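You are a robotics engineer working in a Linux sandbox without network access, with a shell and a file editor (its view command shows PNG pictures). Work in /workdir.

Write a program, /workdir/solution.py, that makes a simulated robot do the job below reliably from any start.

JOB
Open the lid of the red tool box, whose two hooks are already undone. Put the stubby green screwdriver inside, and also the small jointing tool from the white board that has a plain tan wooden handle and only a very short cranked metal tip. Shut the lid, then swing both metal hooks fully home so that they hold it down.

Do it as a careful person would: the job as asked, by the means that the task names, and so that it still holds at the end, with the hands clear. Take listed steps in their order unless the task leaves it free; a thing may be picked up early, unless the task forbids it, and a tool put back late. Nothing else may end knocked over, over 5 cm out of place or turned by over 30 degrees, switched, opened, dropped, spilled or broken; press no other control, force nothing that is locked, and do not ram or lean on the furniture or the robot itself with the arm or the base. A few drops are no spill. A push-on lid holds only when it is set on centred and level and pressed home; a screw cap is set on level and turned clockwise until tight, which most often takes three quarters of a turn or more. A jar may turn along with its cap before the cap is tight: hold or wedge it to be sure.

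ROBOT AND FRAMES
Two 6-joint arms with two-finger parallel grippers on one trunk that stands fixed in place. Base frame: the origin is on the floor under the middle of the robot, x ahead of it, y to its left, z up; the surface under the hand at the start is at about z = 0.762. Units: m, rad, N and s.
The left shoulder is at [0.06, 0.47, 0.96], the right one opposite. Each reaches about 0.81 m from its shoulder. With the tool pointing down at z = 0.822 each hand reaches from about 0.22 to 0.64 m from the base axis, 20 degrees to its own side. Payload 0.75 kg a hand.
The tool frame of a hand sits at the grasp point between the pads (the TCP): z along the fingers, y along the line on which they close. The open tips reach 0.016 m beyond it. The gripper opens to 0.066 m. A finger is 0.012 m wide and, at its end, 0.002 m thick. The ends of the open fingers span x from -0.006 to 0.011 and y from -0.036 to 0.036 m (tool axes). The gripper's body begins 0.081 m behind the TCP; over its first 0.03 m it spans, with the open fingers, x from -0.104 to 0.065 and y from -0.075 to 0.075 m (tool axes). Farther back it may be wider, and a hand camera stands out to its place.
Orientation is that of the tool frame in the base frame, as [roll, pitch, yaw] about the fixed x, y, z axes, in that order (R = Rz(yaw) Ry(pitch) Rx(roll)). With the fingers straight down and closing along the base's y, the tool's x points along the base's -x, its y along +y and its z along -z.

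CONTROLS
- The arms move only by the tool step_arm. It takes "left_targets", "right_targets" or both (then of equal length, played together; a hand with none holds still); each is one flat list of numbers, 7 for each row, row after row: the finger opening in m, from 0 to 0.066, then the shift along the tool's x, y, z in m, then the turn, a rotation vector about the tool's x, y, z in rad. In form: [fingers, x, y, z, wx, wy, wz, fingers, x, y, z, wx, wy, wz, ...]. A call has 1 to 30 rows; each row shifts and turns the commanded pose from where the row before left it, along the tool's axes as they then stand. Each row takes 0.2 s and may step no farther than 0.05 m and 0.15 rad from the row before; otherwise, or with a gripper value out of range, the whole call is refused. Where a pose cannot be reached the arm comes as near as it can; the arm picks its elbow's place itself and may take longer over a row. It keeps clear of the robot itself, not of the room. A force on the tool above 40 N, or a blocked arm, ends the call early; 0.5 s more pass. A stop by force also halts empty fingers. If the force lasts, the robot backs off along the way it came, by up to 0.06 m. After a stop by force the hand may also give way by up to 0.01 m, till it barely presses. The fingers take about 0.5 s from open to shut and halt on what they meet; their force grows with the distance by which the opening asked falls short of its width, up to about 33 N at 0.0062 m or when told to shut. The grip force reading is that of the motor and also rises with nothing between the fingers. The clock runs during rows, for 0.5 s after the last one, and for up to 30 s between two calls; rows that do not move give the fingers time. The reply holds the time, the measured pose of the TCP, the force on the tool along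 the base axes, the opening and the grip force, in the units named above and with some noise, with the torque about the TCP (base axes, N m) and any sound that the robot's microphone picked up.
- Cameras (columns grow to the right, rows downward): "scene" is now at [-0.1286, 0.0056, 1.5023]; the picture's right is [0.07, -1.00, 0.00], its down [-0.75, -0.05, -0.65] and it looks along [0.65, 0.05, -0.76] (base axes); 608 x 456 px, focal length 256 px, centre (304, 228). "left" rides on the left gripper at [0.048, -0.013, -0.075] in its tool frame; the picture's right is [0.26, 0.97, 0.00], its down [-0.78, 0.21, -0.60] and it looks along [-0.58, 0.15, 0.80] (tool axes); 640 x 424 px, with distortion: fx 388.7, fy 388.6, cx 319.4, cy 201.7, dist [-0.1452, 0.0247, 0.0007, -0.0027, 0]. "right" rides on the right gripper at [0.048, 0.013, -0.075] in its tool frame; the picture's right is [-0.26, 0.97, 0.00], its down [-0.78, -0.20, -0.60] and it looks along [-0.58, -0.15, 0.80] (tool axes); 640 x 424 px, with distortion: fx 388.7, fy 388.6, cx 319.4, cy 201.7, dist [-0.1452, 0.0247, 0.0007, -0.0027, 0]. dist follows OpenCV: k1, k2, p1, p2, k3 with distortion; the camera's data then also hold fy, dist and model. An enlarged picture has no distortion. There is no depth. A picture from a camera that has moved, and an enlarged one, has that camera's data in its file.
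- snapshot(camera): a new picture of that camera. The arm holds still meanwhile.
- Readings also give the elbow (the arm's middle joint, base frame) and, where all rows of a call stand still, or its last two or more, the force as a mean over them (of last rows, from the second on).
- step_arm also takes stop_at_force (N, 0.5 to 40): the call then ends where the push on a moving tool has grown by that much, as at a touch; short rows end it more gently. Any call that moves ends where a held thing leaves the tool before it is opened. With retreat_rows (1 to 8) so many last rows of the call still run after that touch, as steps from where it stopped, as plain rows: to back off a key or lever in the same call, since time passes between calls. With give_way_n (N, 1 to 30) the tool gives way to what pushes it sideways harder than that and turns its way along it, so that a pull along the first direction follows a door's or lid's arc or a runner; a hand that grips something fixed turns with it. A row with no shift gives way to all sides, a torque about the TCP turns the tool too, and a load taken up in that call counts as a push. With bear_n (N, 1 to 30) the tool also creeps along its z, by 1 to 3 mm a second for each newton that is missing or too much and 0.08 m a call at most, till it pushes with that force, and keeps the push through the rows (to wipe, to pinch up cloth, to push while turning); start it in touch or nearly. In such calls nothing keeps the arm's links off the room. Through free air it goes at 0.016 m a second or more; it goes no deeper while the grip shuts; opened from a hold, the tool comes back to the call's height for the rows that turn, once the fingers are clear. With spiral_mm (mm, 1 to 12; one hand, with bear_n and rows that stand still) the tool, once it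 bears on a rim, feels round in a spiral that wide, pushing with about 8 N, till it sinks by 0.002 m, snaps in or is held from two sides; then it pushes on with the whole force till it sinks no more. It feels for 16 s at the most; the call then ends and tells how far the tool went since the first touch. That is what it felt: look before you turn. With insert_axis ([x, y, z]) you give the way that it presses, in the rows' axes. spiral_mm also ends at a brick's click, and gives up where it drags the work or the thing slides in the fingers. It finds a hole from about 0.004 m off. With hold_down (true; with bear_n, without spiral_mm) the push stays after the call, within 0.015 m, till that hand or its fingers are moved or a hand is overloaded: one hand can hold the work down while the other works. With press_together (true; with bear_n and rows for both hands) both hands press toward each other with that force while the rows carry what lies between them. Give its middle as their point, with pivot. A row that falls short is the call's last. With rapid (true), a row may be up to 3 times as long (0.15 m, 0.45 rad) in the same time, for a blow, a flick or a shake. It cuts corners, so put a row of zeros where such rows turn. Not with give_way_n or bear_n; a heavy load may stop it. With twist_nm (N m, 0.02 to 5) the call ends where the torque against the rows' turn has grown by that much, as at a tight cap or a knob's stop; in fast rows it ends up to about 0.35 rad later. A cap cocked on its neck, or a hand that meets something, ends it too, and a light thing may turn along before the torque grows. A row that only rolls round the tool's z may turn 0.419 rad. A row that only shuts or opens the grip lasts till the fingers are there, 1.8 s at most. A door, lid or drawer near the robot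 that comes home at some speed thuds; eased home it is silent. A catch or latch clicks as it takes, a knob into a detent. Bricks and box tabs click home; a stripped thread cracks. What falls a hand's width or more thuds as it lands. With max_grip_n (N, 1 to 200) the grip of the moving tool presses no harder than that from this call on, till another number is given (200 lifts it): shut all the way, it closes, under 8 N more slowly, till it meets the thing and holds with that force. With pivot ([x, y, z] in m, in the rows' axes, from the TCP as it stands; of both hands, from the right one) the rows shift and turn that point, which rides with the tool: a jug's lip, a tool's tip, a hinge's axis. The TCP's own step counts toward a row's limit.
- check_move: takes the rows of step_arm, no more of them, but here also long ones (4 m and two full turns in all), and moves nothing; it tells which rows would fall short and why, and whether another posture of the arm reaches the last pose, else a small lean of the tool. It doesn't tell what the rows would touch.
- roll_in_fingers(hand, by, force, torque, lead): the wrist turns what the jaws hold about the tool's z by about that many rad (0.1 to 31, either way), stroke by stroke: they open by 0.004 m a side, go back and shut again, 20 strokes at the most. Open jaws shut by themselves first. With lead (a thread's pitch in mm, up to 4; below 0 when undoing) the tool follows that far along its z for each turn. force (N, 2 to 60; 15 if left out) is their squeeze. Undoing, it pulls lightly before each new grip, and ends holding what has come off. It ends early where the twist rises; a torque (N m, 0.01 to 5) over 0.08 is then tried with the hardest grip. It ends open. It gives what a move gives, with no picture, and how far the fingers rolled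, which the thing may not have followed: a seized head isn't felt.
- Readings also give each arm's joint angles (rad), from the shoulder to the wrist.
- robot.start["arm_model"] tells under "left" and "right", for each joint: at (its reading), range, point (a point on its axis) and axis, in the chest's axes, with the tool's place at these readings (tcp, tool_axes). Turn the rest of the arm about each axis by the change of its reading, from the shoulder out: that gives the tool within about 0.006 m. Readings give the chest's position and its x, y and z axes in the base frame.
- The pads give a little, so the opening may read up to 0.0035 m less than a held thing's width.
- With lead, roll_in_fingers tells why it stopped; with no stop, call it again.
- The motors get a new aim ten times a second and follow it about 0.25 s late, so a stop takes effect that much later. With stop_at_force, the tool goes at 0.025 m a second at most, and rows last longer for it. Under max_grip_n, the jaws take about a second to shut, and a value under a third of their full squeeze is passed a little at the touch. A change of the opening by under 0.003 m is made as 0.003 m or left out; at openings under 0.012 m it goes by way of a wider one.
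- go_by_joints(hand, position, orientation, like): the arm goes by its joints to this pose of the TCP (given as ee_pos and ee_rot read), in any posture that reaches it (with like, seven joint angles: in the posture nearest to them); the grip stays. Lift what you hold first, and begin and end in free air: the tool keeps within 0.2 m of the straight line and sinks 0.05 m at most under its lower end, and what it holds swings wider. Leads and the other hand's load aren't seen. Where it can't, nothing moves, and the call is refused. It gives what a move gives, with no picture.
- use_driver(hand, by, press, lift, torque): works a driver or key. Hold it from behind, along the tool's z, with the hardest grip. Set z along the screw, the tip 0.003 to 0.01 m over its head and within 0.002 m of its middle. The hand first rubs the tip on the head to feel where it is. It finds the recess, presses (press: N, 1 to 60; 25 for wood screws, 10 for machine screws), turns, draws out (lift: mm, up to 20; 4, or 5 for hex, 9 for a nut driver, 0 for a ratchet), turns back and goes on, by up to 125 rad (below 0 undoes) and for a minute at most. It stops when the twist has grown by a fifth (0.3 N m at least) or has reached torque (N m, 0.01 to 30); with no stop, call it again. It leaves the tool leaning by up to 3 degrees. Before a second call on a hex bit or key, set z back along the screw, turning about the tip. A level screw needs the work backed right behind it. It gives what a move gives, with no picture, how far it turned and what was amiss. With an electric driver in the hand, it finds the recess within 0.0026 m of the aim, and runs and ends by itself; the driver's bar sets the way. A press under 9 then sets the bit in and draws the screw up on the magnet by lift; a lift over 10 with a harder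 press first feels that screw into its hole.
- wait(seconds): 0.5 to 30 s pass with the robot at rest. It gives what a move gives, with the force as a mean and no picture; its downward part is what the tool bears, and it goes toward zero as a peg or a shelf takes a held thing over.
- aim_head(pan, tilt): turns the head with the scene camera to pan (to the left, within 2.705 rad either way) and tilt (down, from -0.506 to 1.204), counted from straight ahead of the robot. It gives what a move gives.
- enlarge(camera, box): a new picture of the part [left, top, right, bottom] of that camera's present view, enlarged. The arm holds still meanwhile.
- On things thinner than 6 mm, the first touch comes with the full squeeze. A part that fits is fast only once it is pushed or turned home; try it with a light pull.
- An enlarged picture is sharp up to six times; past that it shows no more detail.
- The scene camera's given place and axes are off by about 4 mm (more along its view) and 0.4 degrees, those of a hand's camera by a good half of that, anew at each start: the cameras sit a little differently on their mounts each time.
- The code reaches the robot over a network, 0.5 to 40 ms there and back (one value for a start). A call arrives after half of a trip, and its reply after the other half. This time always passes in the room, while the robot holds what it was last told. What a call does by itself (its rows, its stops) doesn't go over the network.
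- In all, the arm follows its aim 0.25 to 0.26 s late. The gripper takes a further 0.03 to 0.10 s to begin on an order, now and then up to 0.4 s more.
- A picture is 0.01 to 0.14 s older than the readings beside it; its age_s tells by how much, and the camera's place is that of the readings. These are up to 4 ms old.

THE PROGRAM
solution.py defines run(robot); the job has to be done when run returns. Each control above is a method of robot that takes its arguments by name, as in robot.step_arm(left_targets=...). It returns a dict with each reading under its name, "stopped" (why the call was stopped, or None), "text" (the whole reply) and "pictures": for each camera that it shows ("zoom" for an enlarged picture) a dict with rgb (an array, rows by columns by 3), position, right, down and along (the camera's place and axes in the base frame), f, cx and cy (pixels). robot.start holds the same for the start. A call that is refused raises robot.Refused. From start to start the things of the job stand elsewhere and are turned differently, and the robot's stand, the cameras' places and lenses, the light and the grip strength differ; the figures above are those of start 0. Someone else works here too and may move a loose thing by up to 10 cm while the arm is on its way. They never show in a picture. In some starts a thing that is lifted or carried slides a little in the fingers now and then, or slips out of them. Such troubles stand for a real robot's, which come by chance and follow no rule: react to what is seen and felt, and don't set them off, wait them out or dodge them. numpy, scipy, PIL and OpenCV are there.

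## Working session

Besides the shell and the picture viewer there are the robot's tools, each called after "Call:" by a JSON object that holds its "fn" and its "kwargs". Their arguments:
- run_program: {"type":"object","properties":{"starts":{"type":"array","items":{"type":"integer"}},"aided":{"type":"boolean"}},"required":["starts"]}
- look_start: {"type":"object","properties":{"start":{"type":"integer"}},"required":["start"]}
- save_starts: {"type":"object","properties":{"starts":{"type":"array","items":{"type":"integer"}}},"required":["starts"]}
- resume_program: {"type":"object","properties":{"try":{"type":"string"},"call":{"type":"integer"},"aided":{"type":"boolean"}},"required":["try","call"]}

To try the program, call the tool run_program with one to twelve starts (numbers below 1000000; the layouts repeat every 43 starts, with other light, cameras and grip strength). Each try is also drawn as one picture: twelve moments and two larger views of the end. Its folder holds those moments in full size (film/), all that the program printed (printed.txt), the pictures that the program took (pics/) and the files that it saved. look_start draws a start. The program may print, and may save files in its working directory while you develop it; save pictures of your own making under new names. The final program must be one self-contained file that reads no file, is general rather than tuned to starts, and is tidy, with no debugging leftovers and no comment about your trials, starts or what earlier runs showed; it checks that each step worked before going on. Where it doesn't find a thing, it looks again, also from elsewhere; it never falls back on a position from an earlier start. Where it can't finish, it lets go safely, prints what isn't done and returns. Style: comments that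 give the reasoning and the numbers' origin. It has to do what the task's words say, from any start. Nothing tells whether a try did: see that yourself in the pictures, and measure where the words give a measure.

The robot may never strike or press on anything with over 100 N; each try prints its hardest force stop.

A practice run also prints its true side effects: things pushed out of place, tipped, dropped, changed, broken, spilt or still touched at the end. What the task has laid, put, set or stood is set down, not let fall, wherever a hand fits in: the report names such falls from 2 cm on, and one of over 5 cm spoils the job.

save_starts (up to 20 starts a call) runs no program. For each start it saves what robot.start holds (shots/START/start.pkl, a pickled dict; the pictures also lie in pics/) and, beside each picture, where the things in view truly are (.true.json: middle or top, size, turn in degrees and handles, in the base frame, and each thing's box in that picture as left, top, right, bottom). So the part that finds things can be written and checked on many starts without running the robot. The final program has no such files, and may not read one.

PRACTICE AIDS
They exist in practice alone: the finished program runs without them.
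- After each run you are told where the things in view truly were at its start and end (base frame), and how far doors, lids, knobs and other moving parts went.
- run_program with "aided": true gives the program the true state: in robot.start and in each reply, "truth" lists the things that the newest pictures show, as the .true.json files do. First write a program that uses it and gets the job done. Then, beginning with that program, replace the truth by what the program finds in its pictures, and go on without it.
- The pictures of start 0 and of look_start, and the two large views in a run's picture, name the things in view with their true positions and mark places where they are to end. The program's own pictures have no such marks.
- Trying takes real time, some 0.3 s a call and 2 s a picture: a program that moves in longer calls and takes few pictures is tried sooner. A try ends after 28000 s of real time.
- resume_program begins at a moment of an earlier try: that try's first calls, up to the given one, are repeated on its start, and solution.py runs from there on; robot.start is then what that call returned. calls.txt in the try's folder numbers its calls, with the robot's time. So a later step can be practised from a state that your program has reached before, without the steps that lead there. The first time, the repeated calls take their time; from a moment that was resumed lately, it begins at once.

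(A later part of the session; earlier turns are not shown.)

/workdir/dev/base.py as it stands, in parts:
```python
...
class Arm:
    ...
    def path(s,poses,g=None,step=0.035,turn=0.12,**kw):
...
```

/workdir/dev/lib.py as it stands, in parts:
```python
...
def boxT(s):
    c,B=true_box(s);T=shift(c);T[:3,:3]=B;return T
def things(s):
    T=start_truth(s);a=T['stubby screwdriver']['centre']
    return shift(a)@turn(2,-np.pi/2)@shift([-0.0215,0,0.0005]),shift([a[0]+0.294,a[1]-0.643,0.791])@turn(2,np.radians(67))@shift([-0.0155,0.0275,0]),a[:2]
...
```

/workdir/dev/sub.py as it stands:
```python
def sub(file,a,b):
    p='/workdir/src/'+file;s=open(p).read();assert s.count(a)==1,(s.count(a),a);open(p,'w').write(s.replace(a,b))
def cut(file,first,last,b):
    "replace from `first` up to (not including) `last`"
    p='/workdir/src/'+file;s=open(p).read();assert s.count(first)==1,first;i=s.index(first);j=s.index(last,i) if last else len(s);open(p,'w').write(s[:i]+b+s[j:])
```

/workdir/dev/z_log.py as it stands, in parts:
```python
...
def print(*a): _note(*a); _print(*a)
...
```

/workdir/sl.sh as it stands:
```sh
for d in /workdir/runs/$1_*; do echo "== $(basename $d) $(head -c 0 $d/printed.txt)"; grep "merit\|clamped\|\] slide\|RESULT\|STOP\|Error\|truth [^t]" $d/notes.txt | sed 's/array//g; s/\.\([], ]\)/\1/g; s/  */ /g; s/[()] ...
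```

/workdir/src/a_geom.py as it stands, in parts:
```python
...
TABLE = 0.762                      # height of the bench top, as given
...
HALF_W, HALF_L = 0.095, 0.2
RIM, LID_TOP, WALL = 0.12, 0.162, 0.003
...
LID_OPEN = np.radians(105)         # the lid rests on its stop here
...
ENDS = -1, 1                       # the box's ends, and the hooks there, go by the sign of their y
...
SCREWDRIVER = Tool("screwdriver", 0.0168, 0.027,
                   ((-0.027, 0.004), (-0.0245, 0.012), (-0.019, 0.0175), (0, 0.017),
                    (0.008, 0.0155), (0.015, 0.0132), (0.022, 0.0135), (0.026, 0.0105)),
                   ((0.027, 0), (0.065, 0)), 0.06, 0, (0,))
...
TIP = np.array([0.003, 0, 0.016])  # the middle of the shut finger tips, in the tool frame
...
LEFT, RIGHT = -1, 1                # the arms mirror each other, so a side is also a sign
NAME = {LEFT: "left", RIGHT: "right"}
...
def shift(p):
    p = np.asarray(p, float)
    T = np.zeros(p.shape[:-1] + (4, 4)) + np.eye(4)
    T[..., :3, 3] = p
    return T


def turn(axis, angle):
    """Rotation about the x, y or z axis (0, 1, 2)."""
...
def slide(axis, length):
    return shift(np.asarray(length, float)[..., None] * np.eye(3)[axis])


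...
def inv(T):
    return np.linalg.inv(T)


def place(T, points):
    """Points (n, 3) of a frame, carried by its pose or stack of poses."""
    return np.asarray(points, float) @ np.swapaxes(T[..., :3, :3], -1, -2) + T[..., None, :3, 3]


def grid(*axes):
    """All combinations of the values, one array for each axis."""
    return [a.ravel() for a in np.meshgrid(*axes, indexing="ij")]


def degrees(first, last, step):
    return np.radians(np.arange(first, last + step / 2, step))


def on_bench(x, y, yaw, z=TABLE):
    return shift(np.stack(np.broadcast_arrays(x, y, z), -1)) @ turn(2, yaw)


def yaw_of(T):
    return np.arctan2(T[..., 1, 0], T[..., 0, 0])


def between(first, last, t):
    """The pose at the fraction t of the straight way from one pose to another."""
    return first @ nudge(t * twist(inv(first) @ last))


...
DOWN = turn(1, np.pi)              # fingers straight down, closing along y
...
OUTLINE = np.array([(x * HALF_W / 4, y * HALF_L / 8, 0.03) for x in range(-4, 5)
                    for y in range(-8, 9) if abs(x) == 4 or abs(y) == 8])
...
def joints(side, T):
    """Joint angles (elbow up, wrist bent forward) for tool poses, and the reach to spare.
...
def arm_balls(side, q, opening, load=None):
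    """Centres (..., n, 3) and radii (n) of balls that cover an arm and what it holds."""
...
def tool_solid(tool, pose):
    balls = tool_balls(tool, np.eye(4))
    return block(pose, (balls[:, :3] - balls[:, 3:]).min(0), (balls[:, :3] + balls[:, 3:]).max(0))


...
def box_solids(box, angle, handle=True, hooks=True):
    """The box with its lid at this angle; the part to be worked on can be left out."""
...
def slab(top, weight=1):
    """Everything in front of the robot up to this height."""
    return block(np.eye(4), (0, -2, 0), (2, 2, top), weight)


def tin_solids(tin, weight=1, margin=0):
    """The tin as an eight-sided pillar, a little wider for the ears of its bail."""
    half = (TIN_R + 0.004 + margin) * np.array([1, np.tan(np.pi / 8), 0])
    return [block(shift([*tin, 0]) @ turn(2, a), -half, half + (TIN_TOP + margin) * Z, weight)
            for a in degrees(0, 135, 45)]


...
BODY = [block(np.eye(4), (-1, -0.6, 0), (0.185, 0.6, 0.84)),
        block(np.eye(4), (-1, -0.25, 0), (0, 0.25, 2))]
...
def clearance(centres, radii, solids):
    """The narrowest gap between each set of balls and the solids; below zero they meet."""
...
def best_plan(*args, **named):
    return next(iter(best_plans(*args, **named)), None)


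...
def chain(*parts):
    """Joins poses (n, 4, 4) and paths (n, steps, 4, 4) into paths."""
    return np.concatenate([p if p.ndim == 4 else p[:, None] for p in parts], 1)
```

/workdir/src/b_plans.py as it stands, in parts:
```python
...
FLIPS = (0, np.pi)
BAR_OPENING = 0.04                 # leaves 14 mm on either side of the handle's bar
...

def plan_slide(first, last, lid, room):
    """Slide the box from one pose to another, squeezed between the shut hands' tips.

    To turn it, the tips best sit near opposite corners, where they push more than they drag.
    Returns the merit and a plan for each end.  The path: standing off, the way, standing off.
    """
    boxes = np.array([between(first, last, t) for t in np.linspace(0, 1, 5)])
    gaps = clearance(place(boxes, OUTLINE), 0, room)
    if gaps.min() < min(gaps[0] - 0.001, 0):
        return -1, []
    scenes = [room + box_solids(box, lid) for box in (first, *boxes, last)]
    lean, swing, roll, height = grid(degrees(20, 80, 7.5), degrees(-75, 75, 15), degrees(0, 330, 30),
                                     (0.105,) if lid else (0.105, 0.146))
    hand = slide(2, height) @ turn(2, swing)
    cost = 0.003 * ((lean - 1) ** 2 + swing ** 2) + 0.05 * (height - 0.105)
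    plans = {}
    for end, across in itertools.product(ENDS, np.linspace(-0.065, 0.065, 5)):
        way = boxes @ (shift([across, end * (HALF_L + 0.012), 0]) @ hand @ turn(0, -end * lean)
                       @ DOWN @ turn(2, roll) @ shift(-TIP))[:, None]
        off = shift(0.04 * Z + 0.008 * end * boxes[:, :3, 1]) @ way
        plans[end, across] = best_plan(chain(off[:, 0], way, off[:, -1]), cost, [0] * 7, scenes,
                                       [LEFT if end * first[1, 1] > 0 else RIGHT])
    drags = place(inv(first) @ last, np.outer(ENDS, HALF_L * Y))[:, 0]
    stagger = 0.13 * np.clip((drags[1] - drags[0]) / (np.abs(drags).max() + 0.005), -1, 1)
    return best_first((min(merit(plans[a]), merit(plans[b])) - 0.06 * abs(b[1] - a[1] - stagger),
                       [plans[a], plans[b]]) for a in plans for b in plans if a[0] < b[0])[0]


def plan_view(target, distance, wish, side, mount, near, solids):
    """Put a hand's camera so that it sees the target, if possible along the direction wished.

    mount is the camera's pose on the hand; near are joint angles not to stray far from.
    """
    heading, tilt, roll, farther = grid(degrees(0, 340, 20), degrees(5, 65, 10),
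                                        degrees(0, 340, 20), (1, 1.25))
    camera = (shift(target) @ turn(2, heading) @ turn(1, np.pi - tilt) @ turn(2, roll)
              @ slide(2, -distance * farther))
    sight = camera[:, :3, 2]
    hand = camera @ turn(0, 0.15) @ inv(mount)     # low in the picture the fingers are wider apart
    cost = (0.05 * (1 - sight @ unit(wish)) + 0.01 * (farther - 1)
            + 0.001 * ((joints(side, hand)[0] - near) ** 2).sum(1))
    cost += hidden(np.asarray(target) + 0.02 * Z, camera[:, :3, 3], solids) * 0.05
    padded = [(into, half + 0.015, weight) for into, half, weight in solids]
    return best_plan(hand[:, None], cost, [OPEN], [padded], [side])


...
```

Call:
{"fn": "run_program", "kwargs": {"starts": [133,135,139,150,152], "aided": true}}

```text
start 133: the program ran to its end; ended at 134 s after 58 calls; force stops 0; side effects: none; picture: runs/024_start133/film.png
truly, at the start (base frame, m): tool box lid middle [0.388, -0.139, 0.915], turned to -0.0 degrees (shut 0.0, open 105.0); stubby screwdriver middle [0.38, 0.21, 0.939], turned -90.0 degrees; tool box middle [0.388, -0.139, 0.822], turned 69.0 degrees; short jointer middle [0.674, -0.433, 0.792], turned 67.0 degrees; left tool box hook middle [0.433, -0.31, 0.869], turned to 50.3 degrees (shut 0.0, open 80.0); lid middle [0.38, 0.21, 0.921], turned -90.0 degrees; emulsion tin middle [0.38, 0.21, 0.84], turned -90.0 degrees; tan rag middle [0.563, -0.214, 0.765], its own corners [[0.588, -0.122, 0.769], [0.509, -0.244, 0.763], [0.59, -0.302, 0.767], [0.51, -0.182, 0.763]], 62% lying open
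truly, at the end (base frame, m): tool box lid middle [0.357, -0.134, 0.915], turned to -0.0 degrees (shut 0.0, open 105.0); stubby screwdriver middle [0.38, 0.21, 0.939], turned -90.0 degrees; tool box middle [0.357, -0.134, 0.822], turned 60.0 degrees; short jointer middle [0.674, -0.433, 0.792], turned 67.0 degrees; left tool box hook middle [0.375, -0.31, 0.869], turned to 50.9 degrees (shut 0.0, open 80.0); lid middle [0.38, 0.21, 0.921], turned -90.0 degrees
truly, parts that move: tool box lid turns from 0 (shut) to 105 (open) degrees: -0 at the start, -0 to -0 on the way, -0 at the end; left tool box hook turns from 0 (shut) to 80 (open) degrees: 50.3 at the start, 50.3 to 50.9 on the way, 50.9 at the end; right tool box hook turns from 0 (shut) to 80 (open) degrees: 50.3 at the start, 50.3 to 50.3 on the way, 50.3 at the end; safety drawer slides from 0 (shut) to 330 (open) mm: 0 at the start, 0 to 0 on the way, 0 at the end

start 135: the program ran to its end; ended at 126 s after 53 calls; force stops 2, the hardest at 40 N; side effects: none; picture: runs/024_start135/film.png
truly, at the start (base frame, m): tool box lid middle [0.415, -0.211, 0.915], turned to -0.0 degrees (shut 0.0, open 105.0); stubby screwdriver middle [0.43, 0.16, 0.939], turned -90.0 degrees; tool box middle [0.415, -0.211, 0.822], turned 127.0 degrees; short jointer middle [0.724, -0.483, 0.792], turned 67.0 degrees; lid middle [0.43, 0.16, 0.921], turned -90.0 degrees
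truly, at the end (base frame, m): tool box lid middle [0.418, -0.225, 0.915], turned to -0.0 degrees (shut 0.0, open 105.0); stubby screwdriver middle [0.43, 0.16, 0.939], turned -90.0 degrees; tool box middle [0.418, -0.225, 0.822], turned 128.0 degrees; short jointer middle [0.724, -0.483, 0.792], turned 67.0 degrees
truly, parts that move: tool box lid turns from 0 (shut) to 105 (open) degrees: -0 at the start, -0 to -0 on the way, -0 at the end; left tool box hook turns from 0 (shut) to 80 (open) degrees: 50.2 at the start, 50.2 to 50.8 on the way, 50.8 at the end; right tool box hook turns from 0 (shut) to 80 (open) degrees: 50.4 at the start, 50.4 to 51 on the way, 51 at the end; safety drawer slides from 0 (shut) to 330 (open) mm: 0 at the start, 0 to 0 on the way, 0 at the end; fixings drawer slides from 0 (shut) to 330 (open) mm: 0 at the start, 0 to 0 on the way, 0 at the end

start 139: the program ran to its end; ended at 129 s after 55 calls; force stops 0; side effects: none; picture: runs/024_start139/film.png
truly, at the start (base frame, m): tool box lid middle [0.376, 0.058, 0.915], turned to -0.0 degrees (shut 0.0, open 105.0); stubby screwdriver middle [0.38, 0.36, 0.939], turned -90.0 degrees; tool box middle [0.376, 0.058, 0.822], turned 51.0 degrees; short jointer middle [0.674, -0.283, 0.792], turned 67.0 degrees; lid middle [0.38, 0.36, 0.921], turned -90.0 degrees; emulsion tin middle [0.38, 0.36, 0.84], turned -90.0 degrees
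truly, at the end (base frame, m): tool box lid middle [0.377, 0.062, 0.915], turned to -0.0 degrees (shut 0.0, open 105.0); stubby screwdriver middle [0.38, 0.36, 0.939], turned -90.0 degrees; tool box middle [0.377, 0.063, 0.822], turned 49.0 degrees; short jointer middle [0.674, -0.283, 0.792], turned 67.0 degrees; lid middle [0.38, 0.36, 0.921], turned -90.0 degrees; emulsion tin middle [0.38, 0.36, 0.84], turned -90.0 degrees
truly, parts that move: tool box lid turns from 0 (shut) to 105 (open) degrees: -0 at the start, -0 to 0.5 on the way, -0 at the end; right tool box hook turns from 0 (shut) to 80 (open) degrees: 50.3 at the start, 50.3 to 50.3 on the way, 50.3 at the end; safety drawer slides from 0 (shut) to 330 (open) mm: 0 at the start, 0 to 0 on the way, 0 at the end; fixings drawer slides from 0 (shut) to 330 (open) mm: 0 at the start, 0 to 0 on the way, 0 at the end

start 150: the program ran to its end; ended at 102 s after 46 calls; force stops 2, the hardest at 40 N; side effects: none; picture: runs/024_start150/film.png
truly, at the start (base frame, m): tool box lid middle [0.412, -0.232, 0.915], turned to -0.0 degrees (shut 0.0, open 105.0); stubby screwdriver middle [0.38, 0.11, 0.939], turned -90.0 degrees; tool box middle [0.412, -0.232, 0.822], turned 69.0 degrees; short jointer middle [0.674, -0.533, 0.792], turned 67.0 degrees; lid middle [0.38, 0.11, 0.921], turned -90.0 degrees; tan rag middle [0.563, -0.314, 0.765], its own corners [[0.588, -0.222, 0.769], [0.509, -0.344, 0.763], [0.59, -0.402, 0.767], [0.51, -0.282, 0.763]], 62% lying open; plasterboard offcut middle [0.635, 0.628, 0.768], turned -90.0 degrees; plywood spot board middle [0.36, 0.76, 0.773], turned -90.0 degrees
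truly, at the end (base frame, m): tool box lid middle [0.428, -0.221, 0.915], turned to -0.0 degrees (shut 0.0, open 105.0); stubby screwdriver middle [0.38, 0.11, 0.939], turned -90.0 degrees; tool box middle [0.428, -0.221, 0.822], turned 97.0 degrees; short jointer middle [0.674, -0.533, 0.792], turned 67.0 degrees; plywood spot board middle [0.36, 0.76, 0.773], turned -90.0 degrees
truly, parts that move: tool box lid turns from 0 (shut) to 105 (open) degrees: -0 at the start, -0 to -0 on the way, -0 at the end; safety drawer slides from 0 (shut) to 330 (open) mm: 0 at the start, 0 to 0 on the way, 0 at the end

start 152: the program ran to its end; ended at 104 s after 49 calls; force stops 1, the hardest at 40 N; side effects: none; picture: runs/024_start152/film.png
truly, at the start (base frame, m): tool box lid middle [0.366, -0.136, 0.915], turned to -0.0 degrees (shut 0.0, open 105.0); stubby screwdriver middle [0.38, 0.21, 0.939], turned -90.0 degrees; tool box middle [0.366, -0.136, 0.822], turned 69.0 degrees; short jointer middle [0.674, -0.433, 0.792], turned 67.0 degrees; right tool box hook middle [0.515, -0.041, 0.869], turned to 50.3 degrees (shut 0.0, open 80.0); left tool box hook middle [0.411, -0.307, 0.869], turned to 50.3 degrees (shut 0.0, open 80.0); lid middle [0.38, 0.21, 0.921], turned -90.0 degrees; emulsion tin middle [0.38, 0.21, 0.84], turned -90.0 degrees; tan rag middle [0.563, -0.214, 0.765], its own corners [[0.588, -0.122, 0.769], [0.509, -0.244, 0.763], [0.59, -0.302, 0.767], [0.51, -0.182, 0.763]], 62% lying open
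truly, at the end (base frame, m): tool box lid middle [0.361, -0.129, 0.915], turned to -0.0 degrees (shut 0.0, open 105.0); stubby screwdriver middle [0.38, 0.21, 0.939], turned -90.0 degrees; tool box middle [0.361, -0.129, 0.822], turned 63.0 degrees; short jointer middle [0.674, -0.433, 0.792], turned 67.0 degrees; left tool box hook middle [0.389, -0.303, 0.869], turned to 50.6 degrees (shut 0.0, open 80.0); lid middle [0.38, 0.21, 0.921], turned -90.0 degrees
truly, parts that move: tool box lid turns from 0 (shut) to 105 (open) degrees: -0 at the start, -0 to -0 on the way, -0 at the end; right tool box hook turns from 0 (shut) to 80 (open) degrees: 50.3 at the start, 50.3 to 50.3 on the way, 50.3 at the end; left tool box hook turns from 0 (shut) to 80 (open) degrees: 50.3 at the start, 50.3 to 50.6 on the way, 50.6 at the end; safety drawer slides from 0 (shut) to 330 (open) mm: 0 at the start, 0 to 0 on the way, 0 at the end
```

```bash
cd /workdir; ./sl.sh 024
```

```text
== 024_start133 
[17] merit 13 [3 -7 12]
[26] clamped [-16 25 2] [-0 -18 -2] [[-59 208 141] [69 -199 104]]
[28] slide 15 0.5 [17 -2 -1] [-11 -8 6] [[-64 208 141] [50 -203 108]]
[29] clamped [-17 30 -7] [0 -18 1] [[-69 202 142] [51 -199 109]]
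[31] slide 29 6.8 [18 2 3] [9 -14 -10] [[-63 210 141] [-3 -201 110]]
[37] RESULT [27 6 7]
[37] merit 12 [-28 -3 -19]
[44] clamped [-11 21 3] [-8 -12 3] [[66 206 138] [-60 -201 104]]
[47] slide 20 1.6 [-15 22 -2] [4 -9 -11] [[58 207 139] [-88 -199 107]]
[48] clamped [-7 22 0] [-9 -16 -4] [[60 208 139] [-92 -193 107]]
[50] slide 7 1.5 [32 -5 -1] [2 -13 -12] [[58 206 139] [-84 -198 107]]
[51] clamped [32 -1 -1] [-12 -17 -4] [[58 207 139] [-90 -195 106]]
[53] slide 34 9.1 [31 -5 -1] [-13 -4 6] [[56 214 139] [-19 -192 108]]
[58] RESULT [-35 -1 -9]
== 024_start135 
[17] merit 19 [-37 19 -12]
[25] clamped [-10 29 5] [26 -15 -6] [[64 195 100] [-67 -202 88]]
[28] slide 11 3.4 [1 -9 -6] [21 -16 -7] [[46 203 101] [-59 -203 102]]
[29] clamped [-10 26 -0] [19 -22 -5] [[48 201 103] [-58 -200 102]]
[31] slide 0 7.4 [-2 20 -0] [-9 -10 3] [[23 205 104] [-33 -203 101]]
[32] STOPPED stopped in row 10 left hand: the force on the tool passed its limit at 40 N the readings are from after the
[37] RESULT [0 -0 -8]
[37] merit 18 [38 -11 20]
[44] clamped [-13 31 5] [19 -10 -5] [[-65 200 99] [62 -204 95]]
[47] slide 6 1.6 [-9 31 0] [-16 -6 3] [[-61 204 104] [55 -203 109]]
[48] STOPPED stopped in row 5 left hand: the force on the tool passed its limit at 40 N the readings are from after the 
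[53] RESULT [-1 -8 2]
== 024_start139 
[17] merit 8 [14 -14 24]
[24] clamped [23 2 5] [-20 -23 6] [[34 208 134] [58 -195 100]]
[34] RESULT [-38 3 -9]
[34] merit 13 [30 21 -15]
[41] clamped [17 7 3] [-11 -29 5] [[62 207 135] [-57 -199 98]]
[44] slide 5 1.1 [-15 15 -5] [-6 -22 4] [[60 205 137] [-55 -199 104]]
[45] clamped [21 4 1] [-13 -22 4] [[62 207 137] [-58 -196 104]]
[47] slide 7 1.6 [35 0 -5] [-7 10 -5] [[60 206 137] [-47 -199 102]]
[48] clamped [36 2 -4] [-13 -8 0] [[59 206 138] [-45 -199 102]]
[50] slide 8 1.2 [37 2 -4] [-7 11 -4] [[60 206 138] [-34 -199 103]]
[55] RESULT [-3 2 -2]
== 024_start150 
[17] merit 7 [-5 3 25]
[25] clamped [-18 33 1] [1 -19 -5] [[-57 209 141] [61 -202 101]]
[28] slide 18 3.5 [5 -0 -3] [-14 -6 4] [[-64 207 142] [32 -211 109]]
[29] STOPPED stopped in row 4 left hand: the force on the tool passed its limit at 40 N the readings are from after the 
[34] RESULT [17 5 4]
[34] merit -5 [2 -7 -28]
[41] STOPPED stopped in row 6 left hand: the force on the tool passed its limit at 40 N the readings are from after the 
[46] RESULT [-4 6 27]
== 024_start152 
[17] merit 13 [-10 -6 6]
[24] clamped [-16 25 1] [2 -14 -4] [[-58 205 142] [67 -199 103]]
[26] slide 8 1.6 [22 -6 0] [-12 -4 6] [[-62 203 143] [63 -200 105]]
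[27] STOPPED stopped in row 5 left hand: the force on the tool passed its limit at 40 N the readings are from after the 
[32] RESULT [8 6 -1]
[32] merit 14 [11 -0 -5]
[39] clamped [-6 21 4] [-12 -16 5] [[67 206 142] [-66 -191 105]]
[41] slide 15 5.0 [-17 24 -1] [6 -13 -10] [[64 204 142] [-30 -200 106]]
[42] clamped [-9 24 0] [-11 -18 -5] [[66 205 142] [-34 -196 106]]
[44] slide 16 5.4 [30 -7 -1] [-14 -3 4] [[63 205 142] [6 -200 107]]
[49] RESULT [-16 3 -5]
```

```bash
cd /workdir/dev; cp -r ../src /tmp/src_clamp; cat > e1.py <<'EOF'
from sub import *
cut('b_plans.py','def plan_slide(','def plan_view(','''def plan_slide(first, last, room):
    """Slide the open box from one pose to another, with a hand pinching each of its end walls.

    Returns a plan for each end, or None.  The path: standing off, the way, standing off.
    """
    boxes = np.array([between(first, last, t) for t in np.linspace(0, 1, 5)])
    gaps = clearance(place(boxes, OUTLINE), 0, room)
    if gaps.min() < min(gaps[0] - 0.001, 0.01):
        return [None]
    scenes = [room + box_solids(box, LID_OPEN) for box in (first, *boxes, last)]
    across, pitch, lean, flip = grid(np.linspace(-0.06, 0.06, 7), degrees(-50, 50, 10),
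                                     degrees(-24, 24, 8), FLIPS)
    cost = 0.002 * pitch ** 2 + 0.03 * lean ** 2 + 0.02 * np.abs(across)
    plans = []
    for end in ENDS:
        hand = (shift([0, end * (HALF_L - WALL / 2), RIM - 0.02]) @ slide(0, across)
                @ turn(0, lean) @ turn(1, pitch) @ DOWN @ turn(2, flip) @ shift(-TIP))
        way = boxes @ hand[:, None]
        off = way @ slide(2, -0.07)
        plans.append(best_plan(chain(off[:, 0], way, off[:, -1]), cost, [BAR_OPENING] * 7, scenes,
                               [LEFT if end * first[1, 1] > 0 else RIGHT]))
    return plans


''')
EOF
python e1.py; cat > m3.py <<'EOF'
from lib import *
for s,dx,dy,da in [(0,0,0,6),(0,0,0,12),(4,0,0,18),(4,-20,0,12),(6,-40,0,-12),(10,0,-20,24),(21,0,20,24),(21,-20,0,24),(23,0,0,12),(23,-20,0,6),(25,0,0,12),(25,-20,20,6),(20,-40,0,0),(39,-20,0,-6),(15,0,0,-12),(35,0,0,-12),(34,0,0,-12)]:
    home=boxT(s);sd,jt,tin=things(s);goal=on_bench(home[0,3]+dx/1000,home[1,3]+dy/1000,yaw_of(home)+np.radians(da))
    t=time.time();plans=plan_slide(home,goal,BODY+tin_solids(tin,1,0)+[tool_solid(SCREWDRIVER,sd)]+[slab(TABLE)])
    line='%d %d %d %d:'%(s,dx,dy,da)
    for p in plans:
        if p:
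            q,sp=joints(p.side,p.path);h=inv(home)@p.path[1]
            line+=' | %s m %.0f at %.0f dir %s sp %.0f tin %.0f'%(NAME[p.side][0],p.merit*1000,place(h,[TIP])[0,0]*1000,h[:3,2].round(1),sp.min()*1000,clearance(*arm_balls(p.side,q,0.04),tin_solids(tin)).min()*1000)
        else: line+=' | none'
    print(line,'%.1fs'%(time.time()-t))
EOF
OMP_NUM_THREADS=1 python m3.py | sed 's/  */ /g'
```

```text
0 0 0 6: | r m 22 at -0 dir [ 0. -0. -1.] sp 93 tin 402 | l m 22 at -0 dir [ 0. -0. -1.] sp 75 tin 46 0.0s
0 0 0 12: | r m 22 at -0 dir [ 0. -0. -1.] sp 88 tin 402 | l m 22 at -0 dir [ 0. -0. -1.] sp 75 tin 41 0.0s
4 0 0 18: | r m 22 at 0 dir [ 0. -0. -1.] sp 75 tin 372 | l m 16 at 40 dir [ 0.3 -0. -0.9] sp 22 tin 17 0.0s
4 -20 0 12: | r m 22 at 0 dir [ 0. -0. -1.] sp 75 tin 372 | l m 16 at 40 dir [ 0.3 -0. -0.9] sp 22 tin 17 0.0s
6 -40 0 -12: | r m 22 at 0 dir [ 0. -0. -1.] sp 65 tin 370 | l m 21 at -0 dir [-0.2 -0.1 -1. ] sp 31 tin 71 0.0s
10 0 -20 24: | r m 22 at -0 dir [ 0. -0. -1.] sp 99 tin 306 | l m 18 at 0 dir [ 0. 0.1 -1. ] sp 45 tin 12 0.0s
21 0 20 24: | r m 22 at -0 dir [ 0. 0. -1.] sp 71 tin 361 | none 0.0s
21 -20 0 24: | r m 22 at -0 dir [ 0. 0. -1.] sp 71 tin 364 | none 0.0s
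23 0 0 12: | r m 22 at 0 dir [ 0. -0. -1.] sp 67 tin 371 | l m 22 at 0 dir [ 0.2 -0. -1. ] sp 31 tin 20 0.0s
23 -20 0 6: | r m 22 at 0 dir [ 0. -0. -1.] sp 66 tin 371 | l m 22 at 0 dir [ 0.2 -0. -1. ] sp 31 tin 22 0.0s
25 0 0 12: | r m 22 at 0 dir [ 0. 0. -1.] sp 96 tin 393 | l m 20 at -20 dir [ 0.2 -0.1 -1. ] sp 36 tin 15 0.0s
25 -20 20 6: | r m 22 at 0 dir [ 0. 0. -1.] sp 96 tin 377 | l m 13 at 0 dir [ 0.3 0. -0.9] sp 36 tin 13 0.0s
20 -40 0 0: | r m 22 at 0 dir [ 0. 0. -1.] sp 85 tin 362 | l m 22 at 0 dir [ 0.2 0. -1. ] sp 49 tin 42 0.0s
39 -20 0 -6: | r m 22 at -0 dir [ 0. 0. -1.] sp 92 tin 447 | l m 22 at 0 dir [ 0.2 0. -1. ] sp 36 tin 82 0.0s
15 0 0 -12: | r m 22 at 0 dir [ 0. 0. -1.] sp 91 tin 410 | l m 22 at 0 dir [ 0. 0. -1.] sp 69 tin 42 0.0s
35 0 0 -12: | r m 22 at -0 dir [ 0. -0. -1.] sp 91 tin 429 | l m 22 at -0 dir [ 0. -0. -1.] sp 43 tin 53 0.0s
34 0 0 -12: | r m 22 at 0 dir [ 0. -0. -1.] sp 94 tin 361 | l m 22 at -0 dir [ 0. -0. -1.] sp 89 tin 20 0.0s
```

```bash
cd /workdir && ls && wc -l src/* && cat mk.sh && cat src/a_geom.py
```

```text
__pycache__
dev
mk.sh
mont.py
n.sh
pics
runs
shots
sl.sh
solution.py
src
start0
tab.py
view
  383 src/a_geom.py
  281 src/b_plans.py
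  342 src/c_sight.py
  177 src/d_arm.py
  156 src/e_things.py
  659 src/f_job.py
 1998 total
#!/bin/bash
cd /workdir; cat src/[a-y]_*.py "$@" > solution.py; python -m py_compile solution.py && wc -l solution.py
import itertools
from collections import namedtuple
from contextlib import suppress
from functools import partial

import cv2
import numpy as np
from scipy.interpolate import interp1d
from scipy.ndimage import maximum_filter1d
from scipy.spatial.transform import Rotation

# ---------------------------------------------------------------- measures (m, rad)
TABLE = 0.762                      # height of the bench top, as given
# The tool box in its own frame: origin under its middle, x toward the hooks, y along the
# hinge, z up.  Measured on enlarged pictures.
HALF_W, HALF_L = 0.095, 0.2
RIM, LID_TOP, WALL = 0.12, 0.162, 0.003
HINGE = np.array([-0.097, 0, RIM])
LID_OPEN = np.radians(105)         # the lid rests on its stop here
BAR_Z, BAR_HALF, BAR_R = 0.194, 0.06, 0.006            # the lid's handle
HOOK_Y, HOOK_Z = 0.11, 0.092       # the hooks' pivots; a hook stands upright when home
HOOK_UNDONE = np.radians(50)       # an undone hook rests on its stop here, leaning outward
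PIN_Z = 0.139
# A hook's boss, arm, head and thumb tab, as corners in its frame (y points outward).
HOOK_PARTS = np.array([[(2, -7, -7), (8, 16, 10)], [(2, 6, 10), (8, 16, 52)],
                       [(2, -8, 52), (8, 16, 64)], [(8, 8, 44), (26, 16, 64)]]) / 1000
ENDS = -1, 1                       # the box's ends, and the hooks there, go by the sign of their y
TIN_R, TIN_TOP = 0.074, 0.923      # the paint tin
BOARD_TOP = 0.78                   # the white board

# The two tools, each in a frame at the middle of its handle with x toward the tip: the handle's
# radius and half length, its outline as (x, radius), the line of the metal as (x, y), and the
# pitch and roll at which the tool comes to rest.
Tool = namedtuple("Tool", "name radius half outline metal pitch roll overs")
SCREWDRIVER = Tool("screwdriver", 0.0168, 0.027,
                   ((-0.027, 0.004), (-0.0245, 0.012), (-0.019, 0.0175), (0, 0.017),
                    (0.008, 0.0155), (0.015, 0.0132), (0.022, 0.0135), (0.026, 0.0105)),
                   ((0.027, 0), (0.065, 0)), 0.06, 0, (0,))
JOINTER = Tool("jointer", 0.013, 0.06,
               ((-0.059, 0.002), (-0.058, 0.007), (-0.052, 0.0105), (-0.025, 0.0125), (0.01, 0.013),
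                (0.045, 0.0115), (0.056, 0.009), (0.059, 0.003)),
               ((0.0605, 0), (0.0655, -0.056), (0.103, -0.0545)), 0, 0.19, (0, 1))
METAL_R = 0.0028
TOOLS = SCREWDRIVER, JOINTER

# The arm's links, from the lengths between the axes in the robot's arm model.
UPPER, FORE, HAND, CRANK = 0.3058, 0.3, 0.2, 0.1959
OPEN = 0.066
TIP = np.array([0.003, 0, 0.016])  # the middle of the shut finger tips, in the tool frame
X, Y, Z = np.eye(3)
LEFT, RIGHT = -1, 1                # the arms mirror each other, so a side is also a sign
NAME = {LEFT: "left", RIGHT: "right"}


class Trouble(Exception):
    """A step that can't be finished."""


# ---------------------------------------------------------------- poses: 4x4, also in stacks
def unit(v):
    v = np.asarray(v, float)
    return v / np.linalg.norm(v, axis=-1, keepdims=True)


def shift(p):
    p = np.asarray(p, float)
    T = np.zeros(p.shape[:-1] + (4, 4)) + np.eye(4)
    T[..., :3, 3] = p
    return T


def turn(axis, angle):
    """Rotation about the x, y or z axis (0, 1, 2)."""
    angle = np.asarray(angle, float)
    T = np.zeros(angle.shape + (4, 4)) + np.eye(4)
    i, j = (axis + 1) % 3, (axis + 2) % 3
    T[..., i, i] = T[..., j, j] = np.cos(angle)
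    T[..., j, i] = np.sin(angle)
    T[..., i, j] = -np.sin(angle)
    return T


def slide(axis, length):
    return shift(np.asarray(length, float)[..., None] * np.eye(3)[axis])


def nudge(v):
    """Pose from a shift and a rotation vector."""
    T = shift(v[:3])
    T[:3, :3] = Rotation.from_rotvec(v[3:]).as_matrix()
    return T


def twist(T):
    """Shift and rotation vector of a pose."""
    return np.r_[T[:3, 3], Rotation.from_matrix(T[:3, :3]).as_rotvec()]


def inv(T):
    return np.linalg.inv(T)


def place(T, points):
    """Points (n, 3) of a frame, carried by its pose or stack of poses."""
    return np.asarray(points, float) @ np.swapaxes(T[..., :3, :3], -1, -2) + T[..., None, :3, 3]


def grid(*axes):
    """All combinations of the values, one array for each axis."""
    return [a.ravel() for a in np.meshgrid(*axes, indexing="ij")]


def degrees(first, last, step):
    return np.radians(np.arange(first, last + step / 2, step))


def on_bench(x, y, yaw, z=TABLE):
    return shift(np.stack(np.broadcast_arrays(x, y, z), -1)) @ turn(2, yaw)


def yaw_of(T):
    return np.arctan2(T[..., 1, 0], T[..., 0, 0])


def between(first, last, t):
    """The pose at the fraction t of the straight way from one pose to another."""
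    return first @ nudge(t * twist(inv(first) @ last))


def apart(a, b):
    """Distance and angle between two poses."""
    v = twist(inv(a) @ b)
    return np.linalg.norm(v[:3]), np.linalg.norm(v[3:])


def best_first(options):
    return sorted(options, key=lambda option: -option[0])


DOWN = turn(1, np.pi)              # fingers straight down, closing along y
# Points all round the box, 25 mm apart and a little above the bench.
OUTLINE = np.array([(x * HALF_W / 4, y * HALF_L / 8, 0.03) for x in range(-4, 5)
                    for y in range(-8, 9) if abs(x) == 4 or abs(y) == 8])


def lid_pose(angle):
    """Carries what belongs to the shut lid to this opening angle, in the box frame."""
    return shift(HINGE) @ turn(1, -np.asarray(angle)) @ shift(-HINGE)


def lying(tool, states):
    """Poses of a tool at rest, from (x, y, z, yaw, over): a cranked tip may lie to either side."""
    x, y, z, yaw, over = np.moveaxis(states, -1, 0)
    roll = np.where(over, np.pi - tool.roll, tool.roll)
    return on_bench(x, y, yaw, z) @ turn(1, tool.pitch) @ turn(0, roll)


def hook_pose(end, angle):
    """Frame of the hook at the box's +y or -y end: z along its arm, x out of the face."""
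    return shift([HALF_W, end * HOOK_Y, HOOK_Z]) @ turn(0, -end * np.asarray(angle))


# ---------------------------------------------------------------- the arms' kinematics
def shoulder(side):
    return np.array([0.06, -0.47 * side, 0.96])


def links(side, q):
    """Poses of the elbow, the wrist and the tool for joint angles (..., 6)."""
    q = np.moveaxis(np.asarray(q, float), -1, 0)
    elbow = shift(shoulder(side)) @ turn(2, side * q[0]) @ turn(1, q[1] + CRANK) @ slide(2, UPPER)
    wrist = elbow @ turn(1, q[2] - CRANK) @ slide(2, FORE)
    tool = wrist @ turn(2, side * q[3]) @ turn(1, q[4]) @ turn(2, side * q[5]) @ slide(2, HAND)
    return elbow, wrist, tool


def tool_pose(side, q):
    return links(side, q)[2]


def joints(side, T):
    """Joint angles (elbow up, wrist bent forward) for tool poses, and the reach to spare.

    The reach to spare is in metres; what the joints have left to their limits is counted
    in at 0.12 m a radian.  Below zero a pose is not used: a stretched arm reads its own
    friction as a large force, and a straight wrist turns wildly.
    """
    v = T[..., :3, 3] - HAND * T[..., :3, 2] - shoulder(side)
    far = np.linalg.norm(v, axis=-1)
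    d = np.clip(far, 0.05, UPPER + FORE - 1e-6)
    heading = np.arctan2(v[..., 1], v[..., 0])
    lean = (np.arctan2(np.hypot(v[..., 0], v[..., 1]), v[..., 2])
            - np.arccos((UPPER ** 2 + d ** 2 - FORE ** 2) / (2 * UPPER * d)))
    bend = np.arccos((d ** 2 - UPPER ** 2 - FORE ** 2) / (2 * UPPER * FORE))
    M = turn(1, -lean - bend) @ turn(2, -heading) @ T
    q = np.stack([side * heading, lean - CRANK, bend + CRANK,
                  side * np.arctan2(M[..., 1, 2], M[..., 0, 2]),
                  np.arccos(np.clip(M[..., 2, 2], -1, 1)),
                  side * np.arctan2(M[..., 2, 1], -M[..., 2, 0])], -1)
    room = np.minimum(q - [-1.5, -1.3, -1, -2.3, 0.2, -2.93], [2.3, 1.17, 2.85, 2.3, 2.1, 2.93] - q)
    return q, np.minimum(0.587 - far, 0.12 * room.min(-1))


# ---------------------------------------------------------------- keeping clear
def finger_size(z):
    """Thickness and x span of a finger at tool z: a pyramid, as the pictures show it."""
    back = np.minimum(0.016 - z, 0.058)
    return 0.002 + 0.46 * back, -0.003 - 0.32 * back, 0.009 + 0.36 * back


def hand_balls(opening):
    """The gripper as balls (x, y, z, radius), the body's with 4 mm to spare."""
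    balls = []
    for z in (0.015, 0.009, 0.001, -0.009, -0.021, -0.035, -0.05, -0.068):
        thick, x0, x1 = finger_size(z)
        r = thick / 2
        balls += [(x, s * (opening / 2 + r), z, r)
                  for x in np.linspace(x0 + 0.8 * r, x1 - 0.8 * r, 3) for s in (-1, 1)]
    balls += [(x, y, -0.097, 0.021)                                   # the rail
              for x in (-0.026, 0, 0.026) for y in np.linspace(-0.064, 0.064, 7)]
    balls += [(0.05, y, -0.08, 0.02) for y in (-0.012, 0.012)]        # the hand camera
    balls += [(x, y, z, 0.022)                                        # the bracket opposite
              for x, z in ((-0.05, -0.115), (-0.07, -0.115), (-0.092, -0.1))
              for y in (-0.01, 0.01)]
    balls += [(0, 0, z, 0.043) for z in (-0.14, -0.17, -0.2)]         # the wrist
    return np.array(balls)


def arm_balls(side, q, opening, load=None):
    """Centres (..., n, 3) and radii (n) of balls that cover an arm and what it holds."""
    elbow, wrist, tool = links(side, q)
    hand = hand_balls(opening) if load is None else np.r_[hand_balls(opening), load]
    along = np.outer(np.linspace(0, -0.26, 7), Z)
    centres = [place(tool, hand[:, :3]), place(wrist, along), place(elbow, along[:5])]
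    return (np.concatenate(centres, -2),
            np.r_[hand[:, 3], [0.047] * 7, 0.068, [0.055] * 4])


def tool_balls(tool, pose):
    """A tool that lies at this pose, as balls."""
    along = np.linspace(-1, 1, 5) * (tool.half - 0.7 * tool.radius)
    balls = [(x, 0, 0, tool.radius) for x in along]
    for a, b in zip(tool.metal, tool.metal[1:]):
        balls += [(x, y, 0, 0.005) for x, y in np.linspace(a, b, 4)]
    balls = np.array(balls)
    return np.c_[place(pose, balls[:, :3]), balls[:, 3]]


def block(T, low, high, weight=1):
    """A solid cuboid between two corners in the frame T.

    A gap to it counts weight times, for things that the fingers are meant to come close to.
    """
    low, high = np.asarray(low, float), np.asarray(high, float)
    return inv(T @ shift((low + high) / 2)), np.abs(high - low) / 2, weight


def tool_solid(tool, pose):
    balls = tool_balls(tool, np.eye(4))
    return block(pose, (balls[:, :3] - balls[:, 3:]).min(0), (balls[:, :3] + balls[:, 3:]).max(0))


def tray(T, z0, z1):
    """Four walls of the box's outline between two heights."""
    w, l = HALF_W, HALF_L
    return ([block(T, (s * w, -l, z0), (s * (w - WALL), l, z1)) for s in (-1, 1)]
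            + [block(T, (-w, s * l, z0), (w, s * (l - WALL), z1)) for s in (-1, 1)])


def box_solids(box, angle, handle=True, hooks=True):
    """The box with its lid at this angle; the part to be worked on can be left out."""
    lid = box @ lid_pose(angle)
    if angle < 0.1:
        solids = [block(box, (-HALF_W, -HALF_L, 0), (HALF_W, HALF_L, LID_TOP))]
    else:
        solids = tray(box, 0, RIM) + tray(lid, RIM, LID_TOP)
        solids.append(block(lid, (-HALF_W, -HALF_L, LID_TOP - WALL), (HALF_W, HALF_L, LID_TOP)))
    if handle:
        solids.append(block(lid, (-BAR_R, -BAR_HALF - BAR_R, LID_TOP),
                            (BAR_R, BAR_HALF + BAR_R, BAR_Z + BAR_R)))
    for end in (-1, 1):
        solids.append(block(lid @ shift([HALF_W, end * HOOK_Y, PIN_Z]),
                            (0, -0.004, -0.004), (0.012, 0.004, 0.004)))
        if hooks:
            solids.append(block(box, (HALF_W, end * 0.095, 0.075),
                                (HALF_W + 0.026, end * 0.175, RIM + 0.025)))
    return solids


def slab(top, weight=1):
    """Everything in front of the robot up to this height."""
    return block(np.eye(4), (0, -2, 0), (2, 2, top), weight)


def tin_solids(tin, weight=1, margin=0):
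    """The tin as an eight-sided pillar, a little wider for the ears of its bail."""
    half = (TIN_R + 0.004 + margin) * np.array([1, np.tan(np.pi / 8), 0])
    return [block(shift([*tin, 0]) @ turn(2, a), -half, half + (TIN_TOP + margin) * Z, weight)
            for a in degrees(0, 135, 45)]


# The robot's own deck and the mast of its head.
BODY = [block(np.eye(4), (-1, -0.6, 0), (0.185, 0.6, 0.84)),
        block(np.eye(4), (-1, -0.25, 0), (0, 0.25, 2))]


def arm_solids(side, q):
    """An arm as an obstacle for the other one."""
    elbow, wrist, tool = links(side, q)
    return [block(tool, (-0.025, -0.05, -0.08), (0.03, 0.05, 0.016)),
            block(tool, (-0.115, -0.085, -0.135), (0.075, 0.085, -0.06)),
            block(tool, (-0.045, -0.045, -0.24), (0.045, 0.045, -0.12)),
            block(wrist, (-0.05, -0.05, -FORE), (0.05, 0.05, 0.04)),
            block(elbow, (-0.06, -0.06, -UPPER), (0.06, 0.06, 0.06))]


def clearance(centres, radii, solids):
    """The narrowest gap between each set of balls and the solids; below zero they meet."""
    gap = np.full(centres.shape[:-2], 1.0)
    flat = centres.reshape(-1, 3).T
    for into, half, weight in solids:
        d = np.abs(into[:3, :3] @ flat + into[:3, 3:]) - half[:, None]
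        away = np.sqrt((np.maximum(d, 0) ** 2).sum(0)) + np.minimum(d.max(0), 0)
        gap = np.minimum(gap, weight * (away.reshape(centres.shape[:-1]) - radii).min(-1))
    return gap


Plan = namedtuple("Plan", "merit side opening path")


def merits(side, paths, openings, scenes):
    """As in best_plans, but for every path, and falling steeply where the gap closes."""
    q, spare = joints(side, paths)
    gap = np.min([clearance(*arm_balls(side, q[:, step], openings[step]), scenes[step])
                  for step in range(len(scenes))], 0)
    spare = spare.min(1) - np.maximum(np.abs(np.diff(q, axis=1)).max((1, 2)) - 1, 0)
    return (np.minimum(np.minimum(gap, 0.012), 3 * gap - 0.006)
            + np.minimum(np.minimum(spare, 0.03) / 3, spare))


def best_plans(paths, cost, openings, scenes, sides=(LEFT, RIGHT), load=None, count=1):
    """The best of many tool paths (n, steps, 4, 4), for any of the arms named.

    openings and scenes hold the finger opening and the solids for each step.  A path's merit
    is in metres: its narrowest gap, counted up to 12 mm, and a third of its reach to spare,
    counted up to 30 mm, less its cost.  Paths are checked in the order of the merit that they
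    could have at best, so most never need it.
    """
    plans = []
    for side in sides:
        q, spare = joints(side, paths)
        spare = spare.min(1)
        smooth = np.abs(np.diff(q, axis=1)).max((1, 2), initial=0) < 1.0
        base = np.minimum(np.minimum(spare, 0.03) / 3, spare) - cost
        order = np.argsort(-base)
        order = order[(smooth & (spare > -0.01))[order]]
        for first in range(0, len(order), 100):
            bar = plans[-1].merit if len(plans) == count else -1
            batch = order[first:first + 100]
            gap = np.full(len(batch), 0.012)
            if base[batch[0]] + gap[0] <= bar:
                break
            for step in range(len(scenes)):
                balls = arm_balls(side, q[batch, step], openings[step], load)
                gap = np.minimum(gap, clearance(*balls, scenes[step]))
                alive = (gap > 0.001) & (gap + base[batch] > bar)
                batch, gap = batch[alive], gap[alive]
            plans += [Plan(g + base[i], side, openings[0], paths[i]) for i, g in zip(batch, gap)]
            plans = sorted(plans, key=lambda plan: -plan.merit)[:count]
    return plans


def best_plan(*args, **named):
    return next(iter(best_plans(*args, **named)), None)


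def merit(plan):
    return plan.merit if plan else -1


def chain(*parts):
    """Joins poses (n, 4, 4) and paths (n, steps, 4, 4) into paths."""
    return np.concatenate([p if p.ndim == 4 else p[:, None] for p in parts], 1)
```

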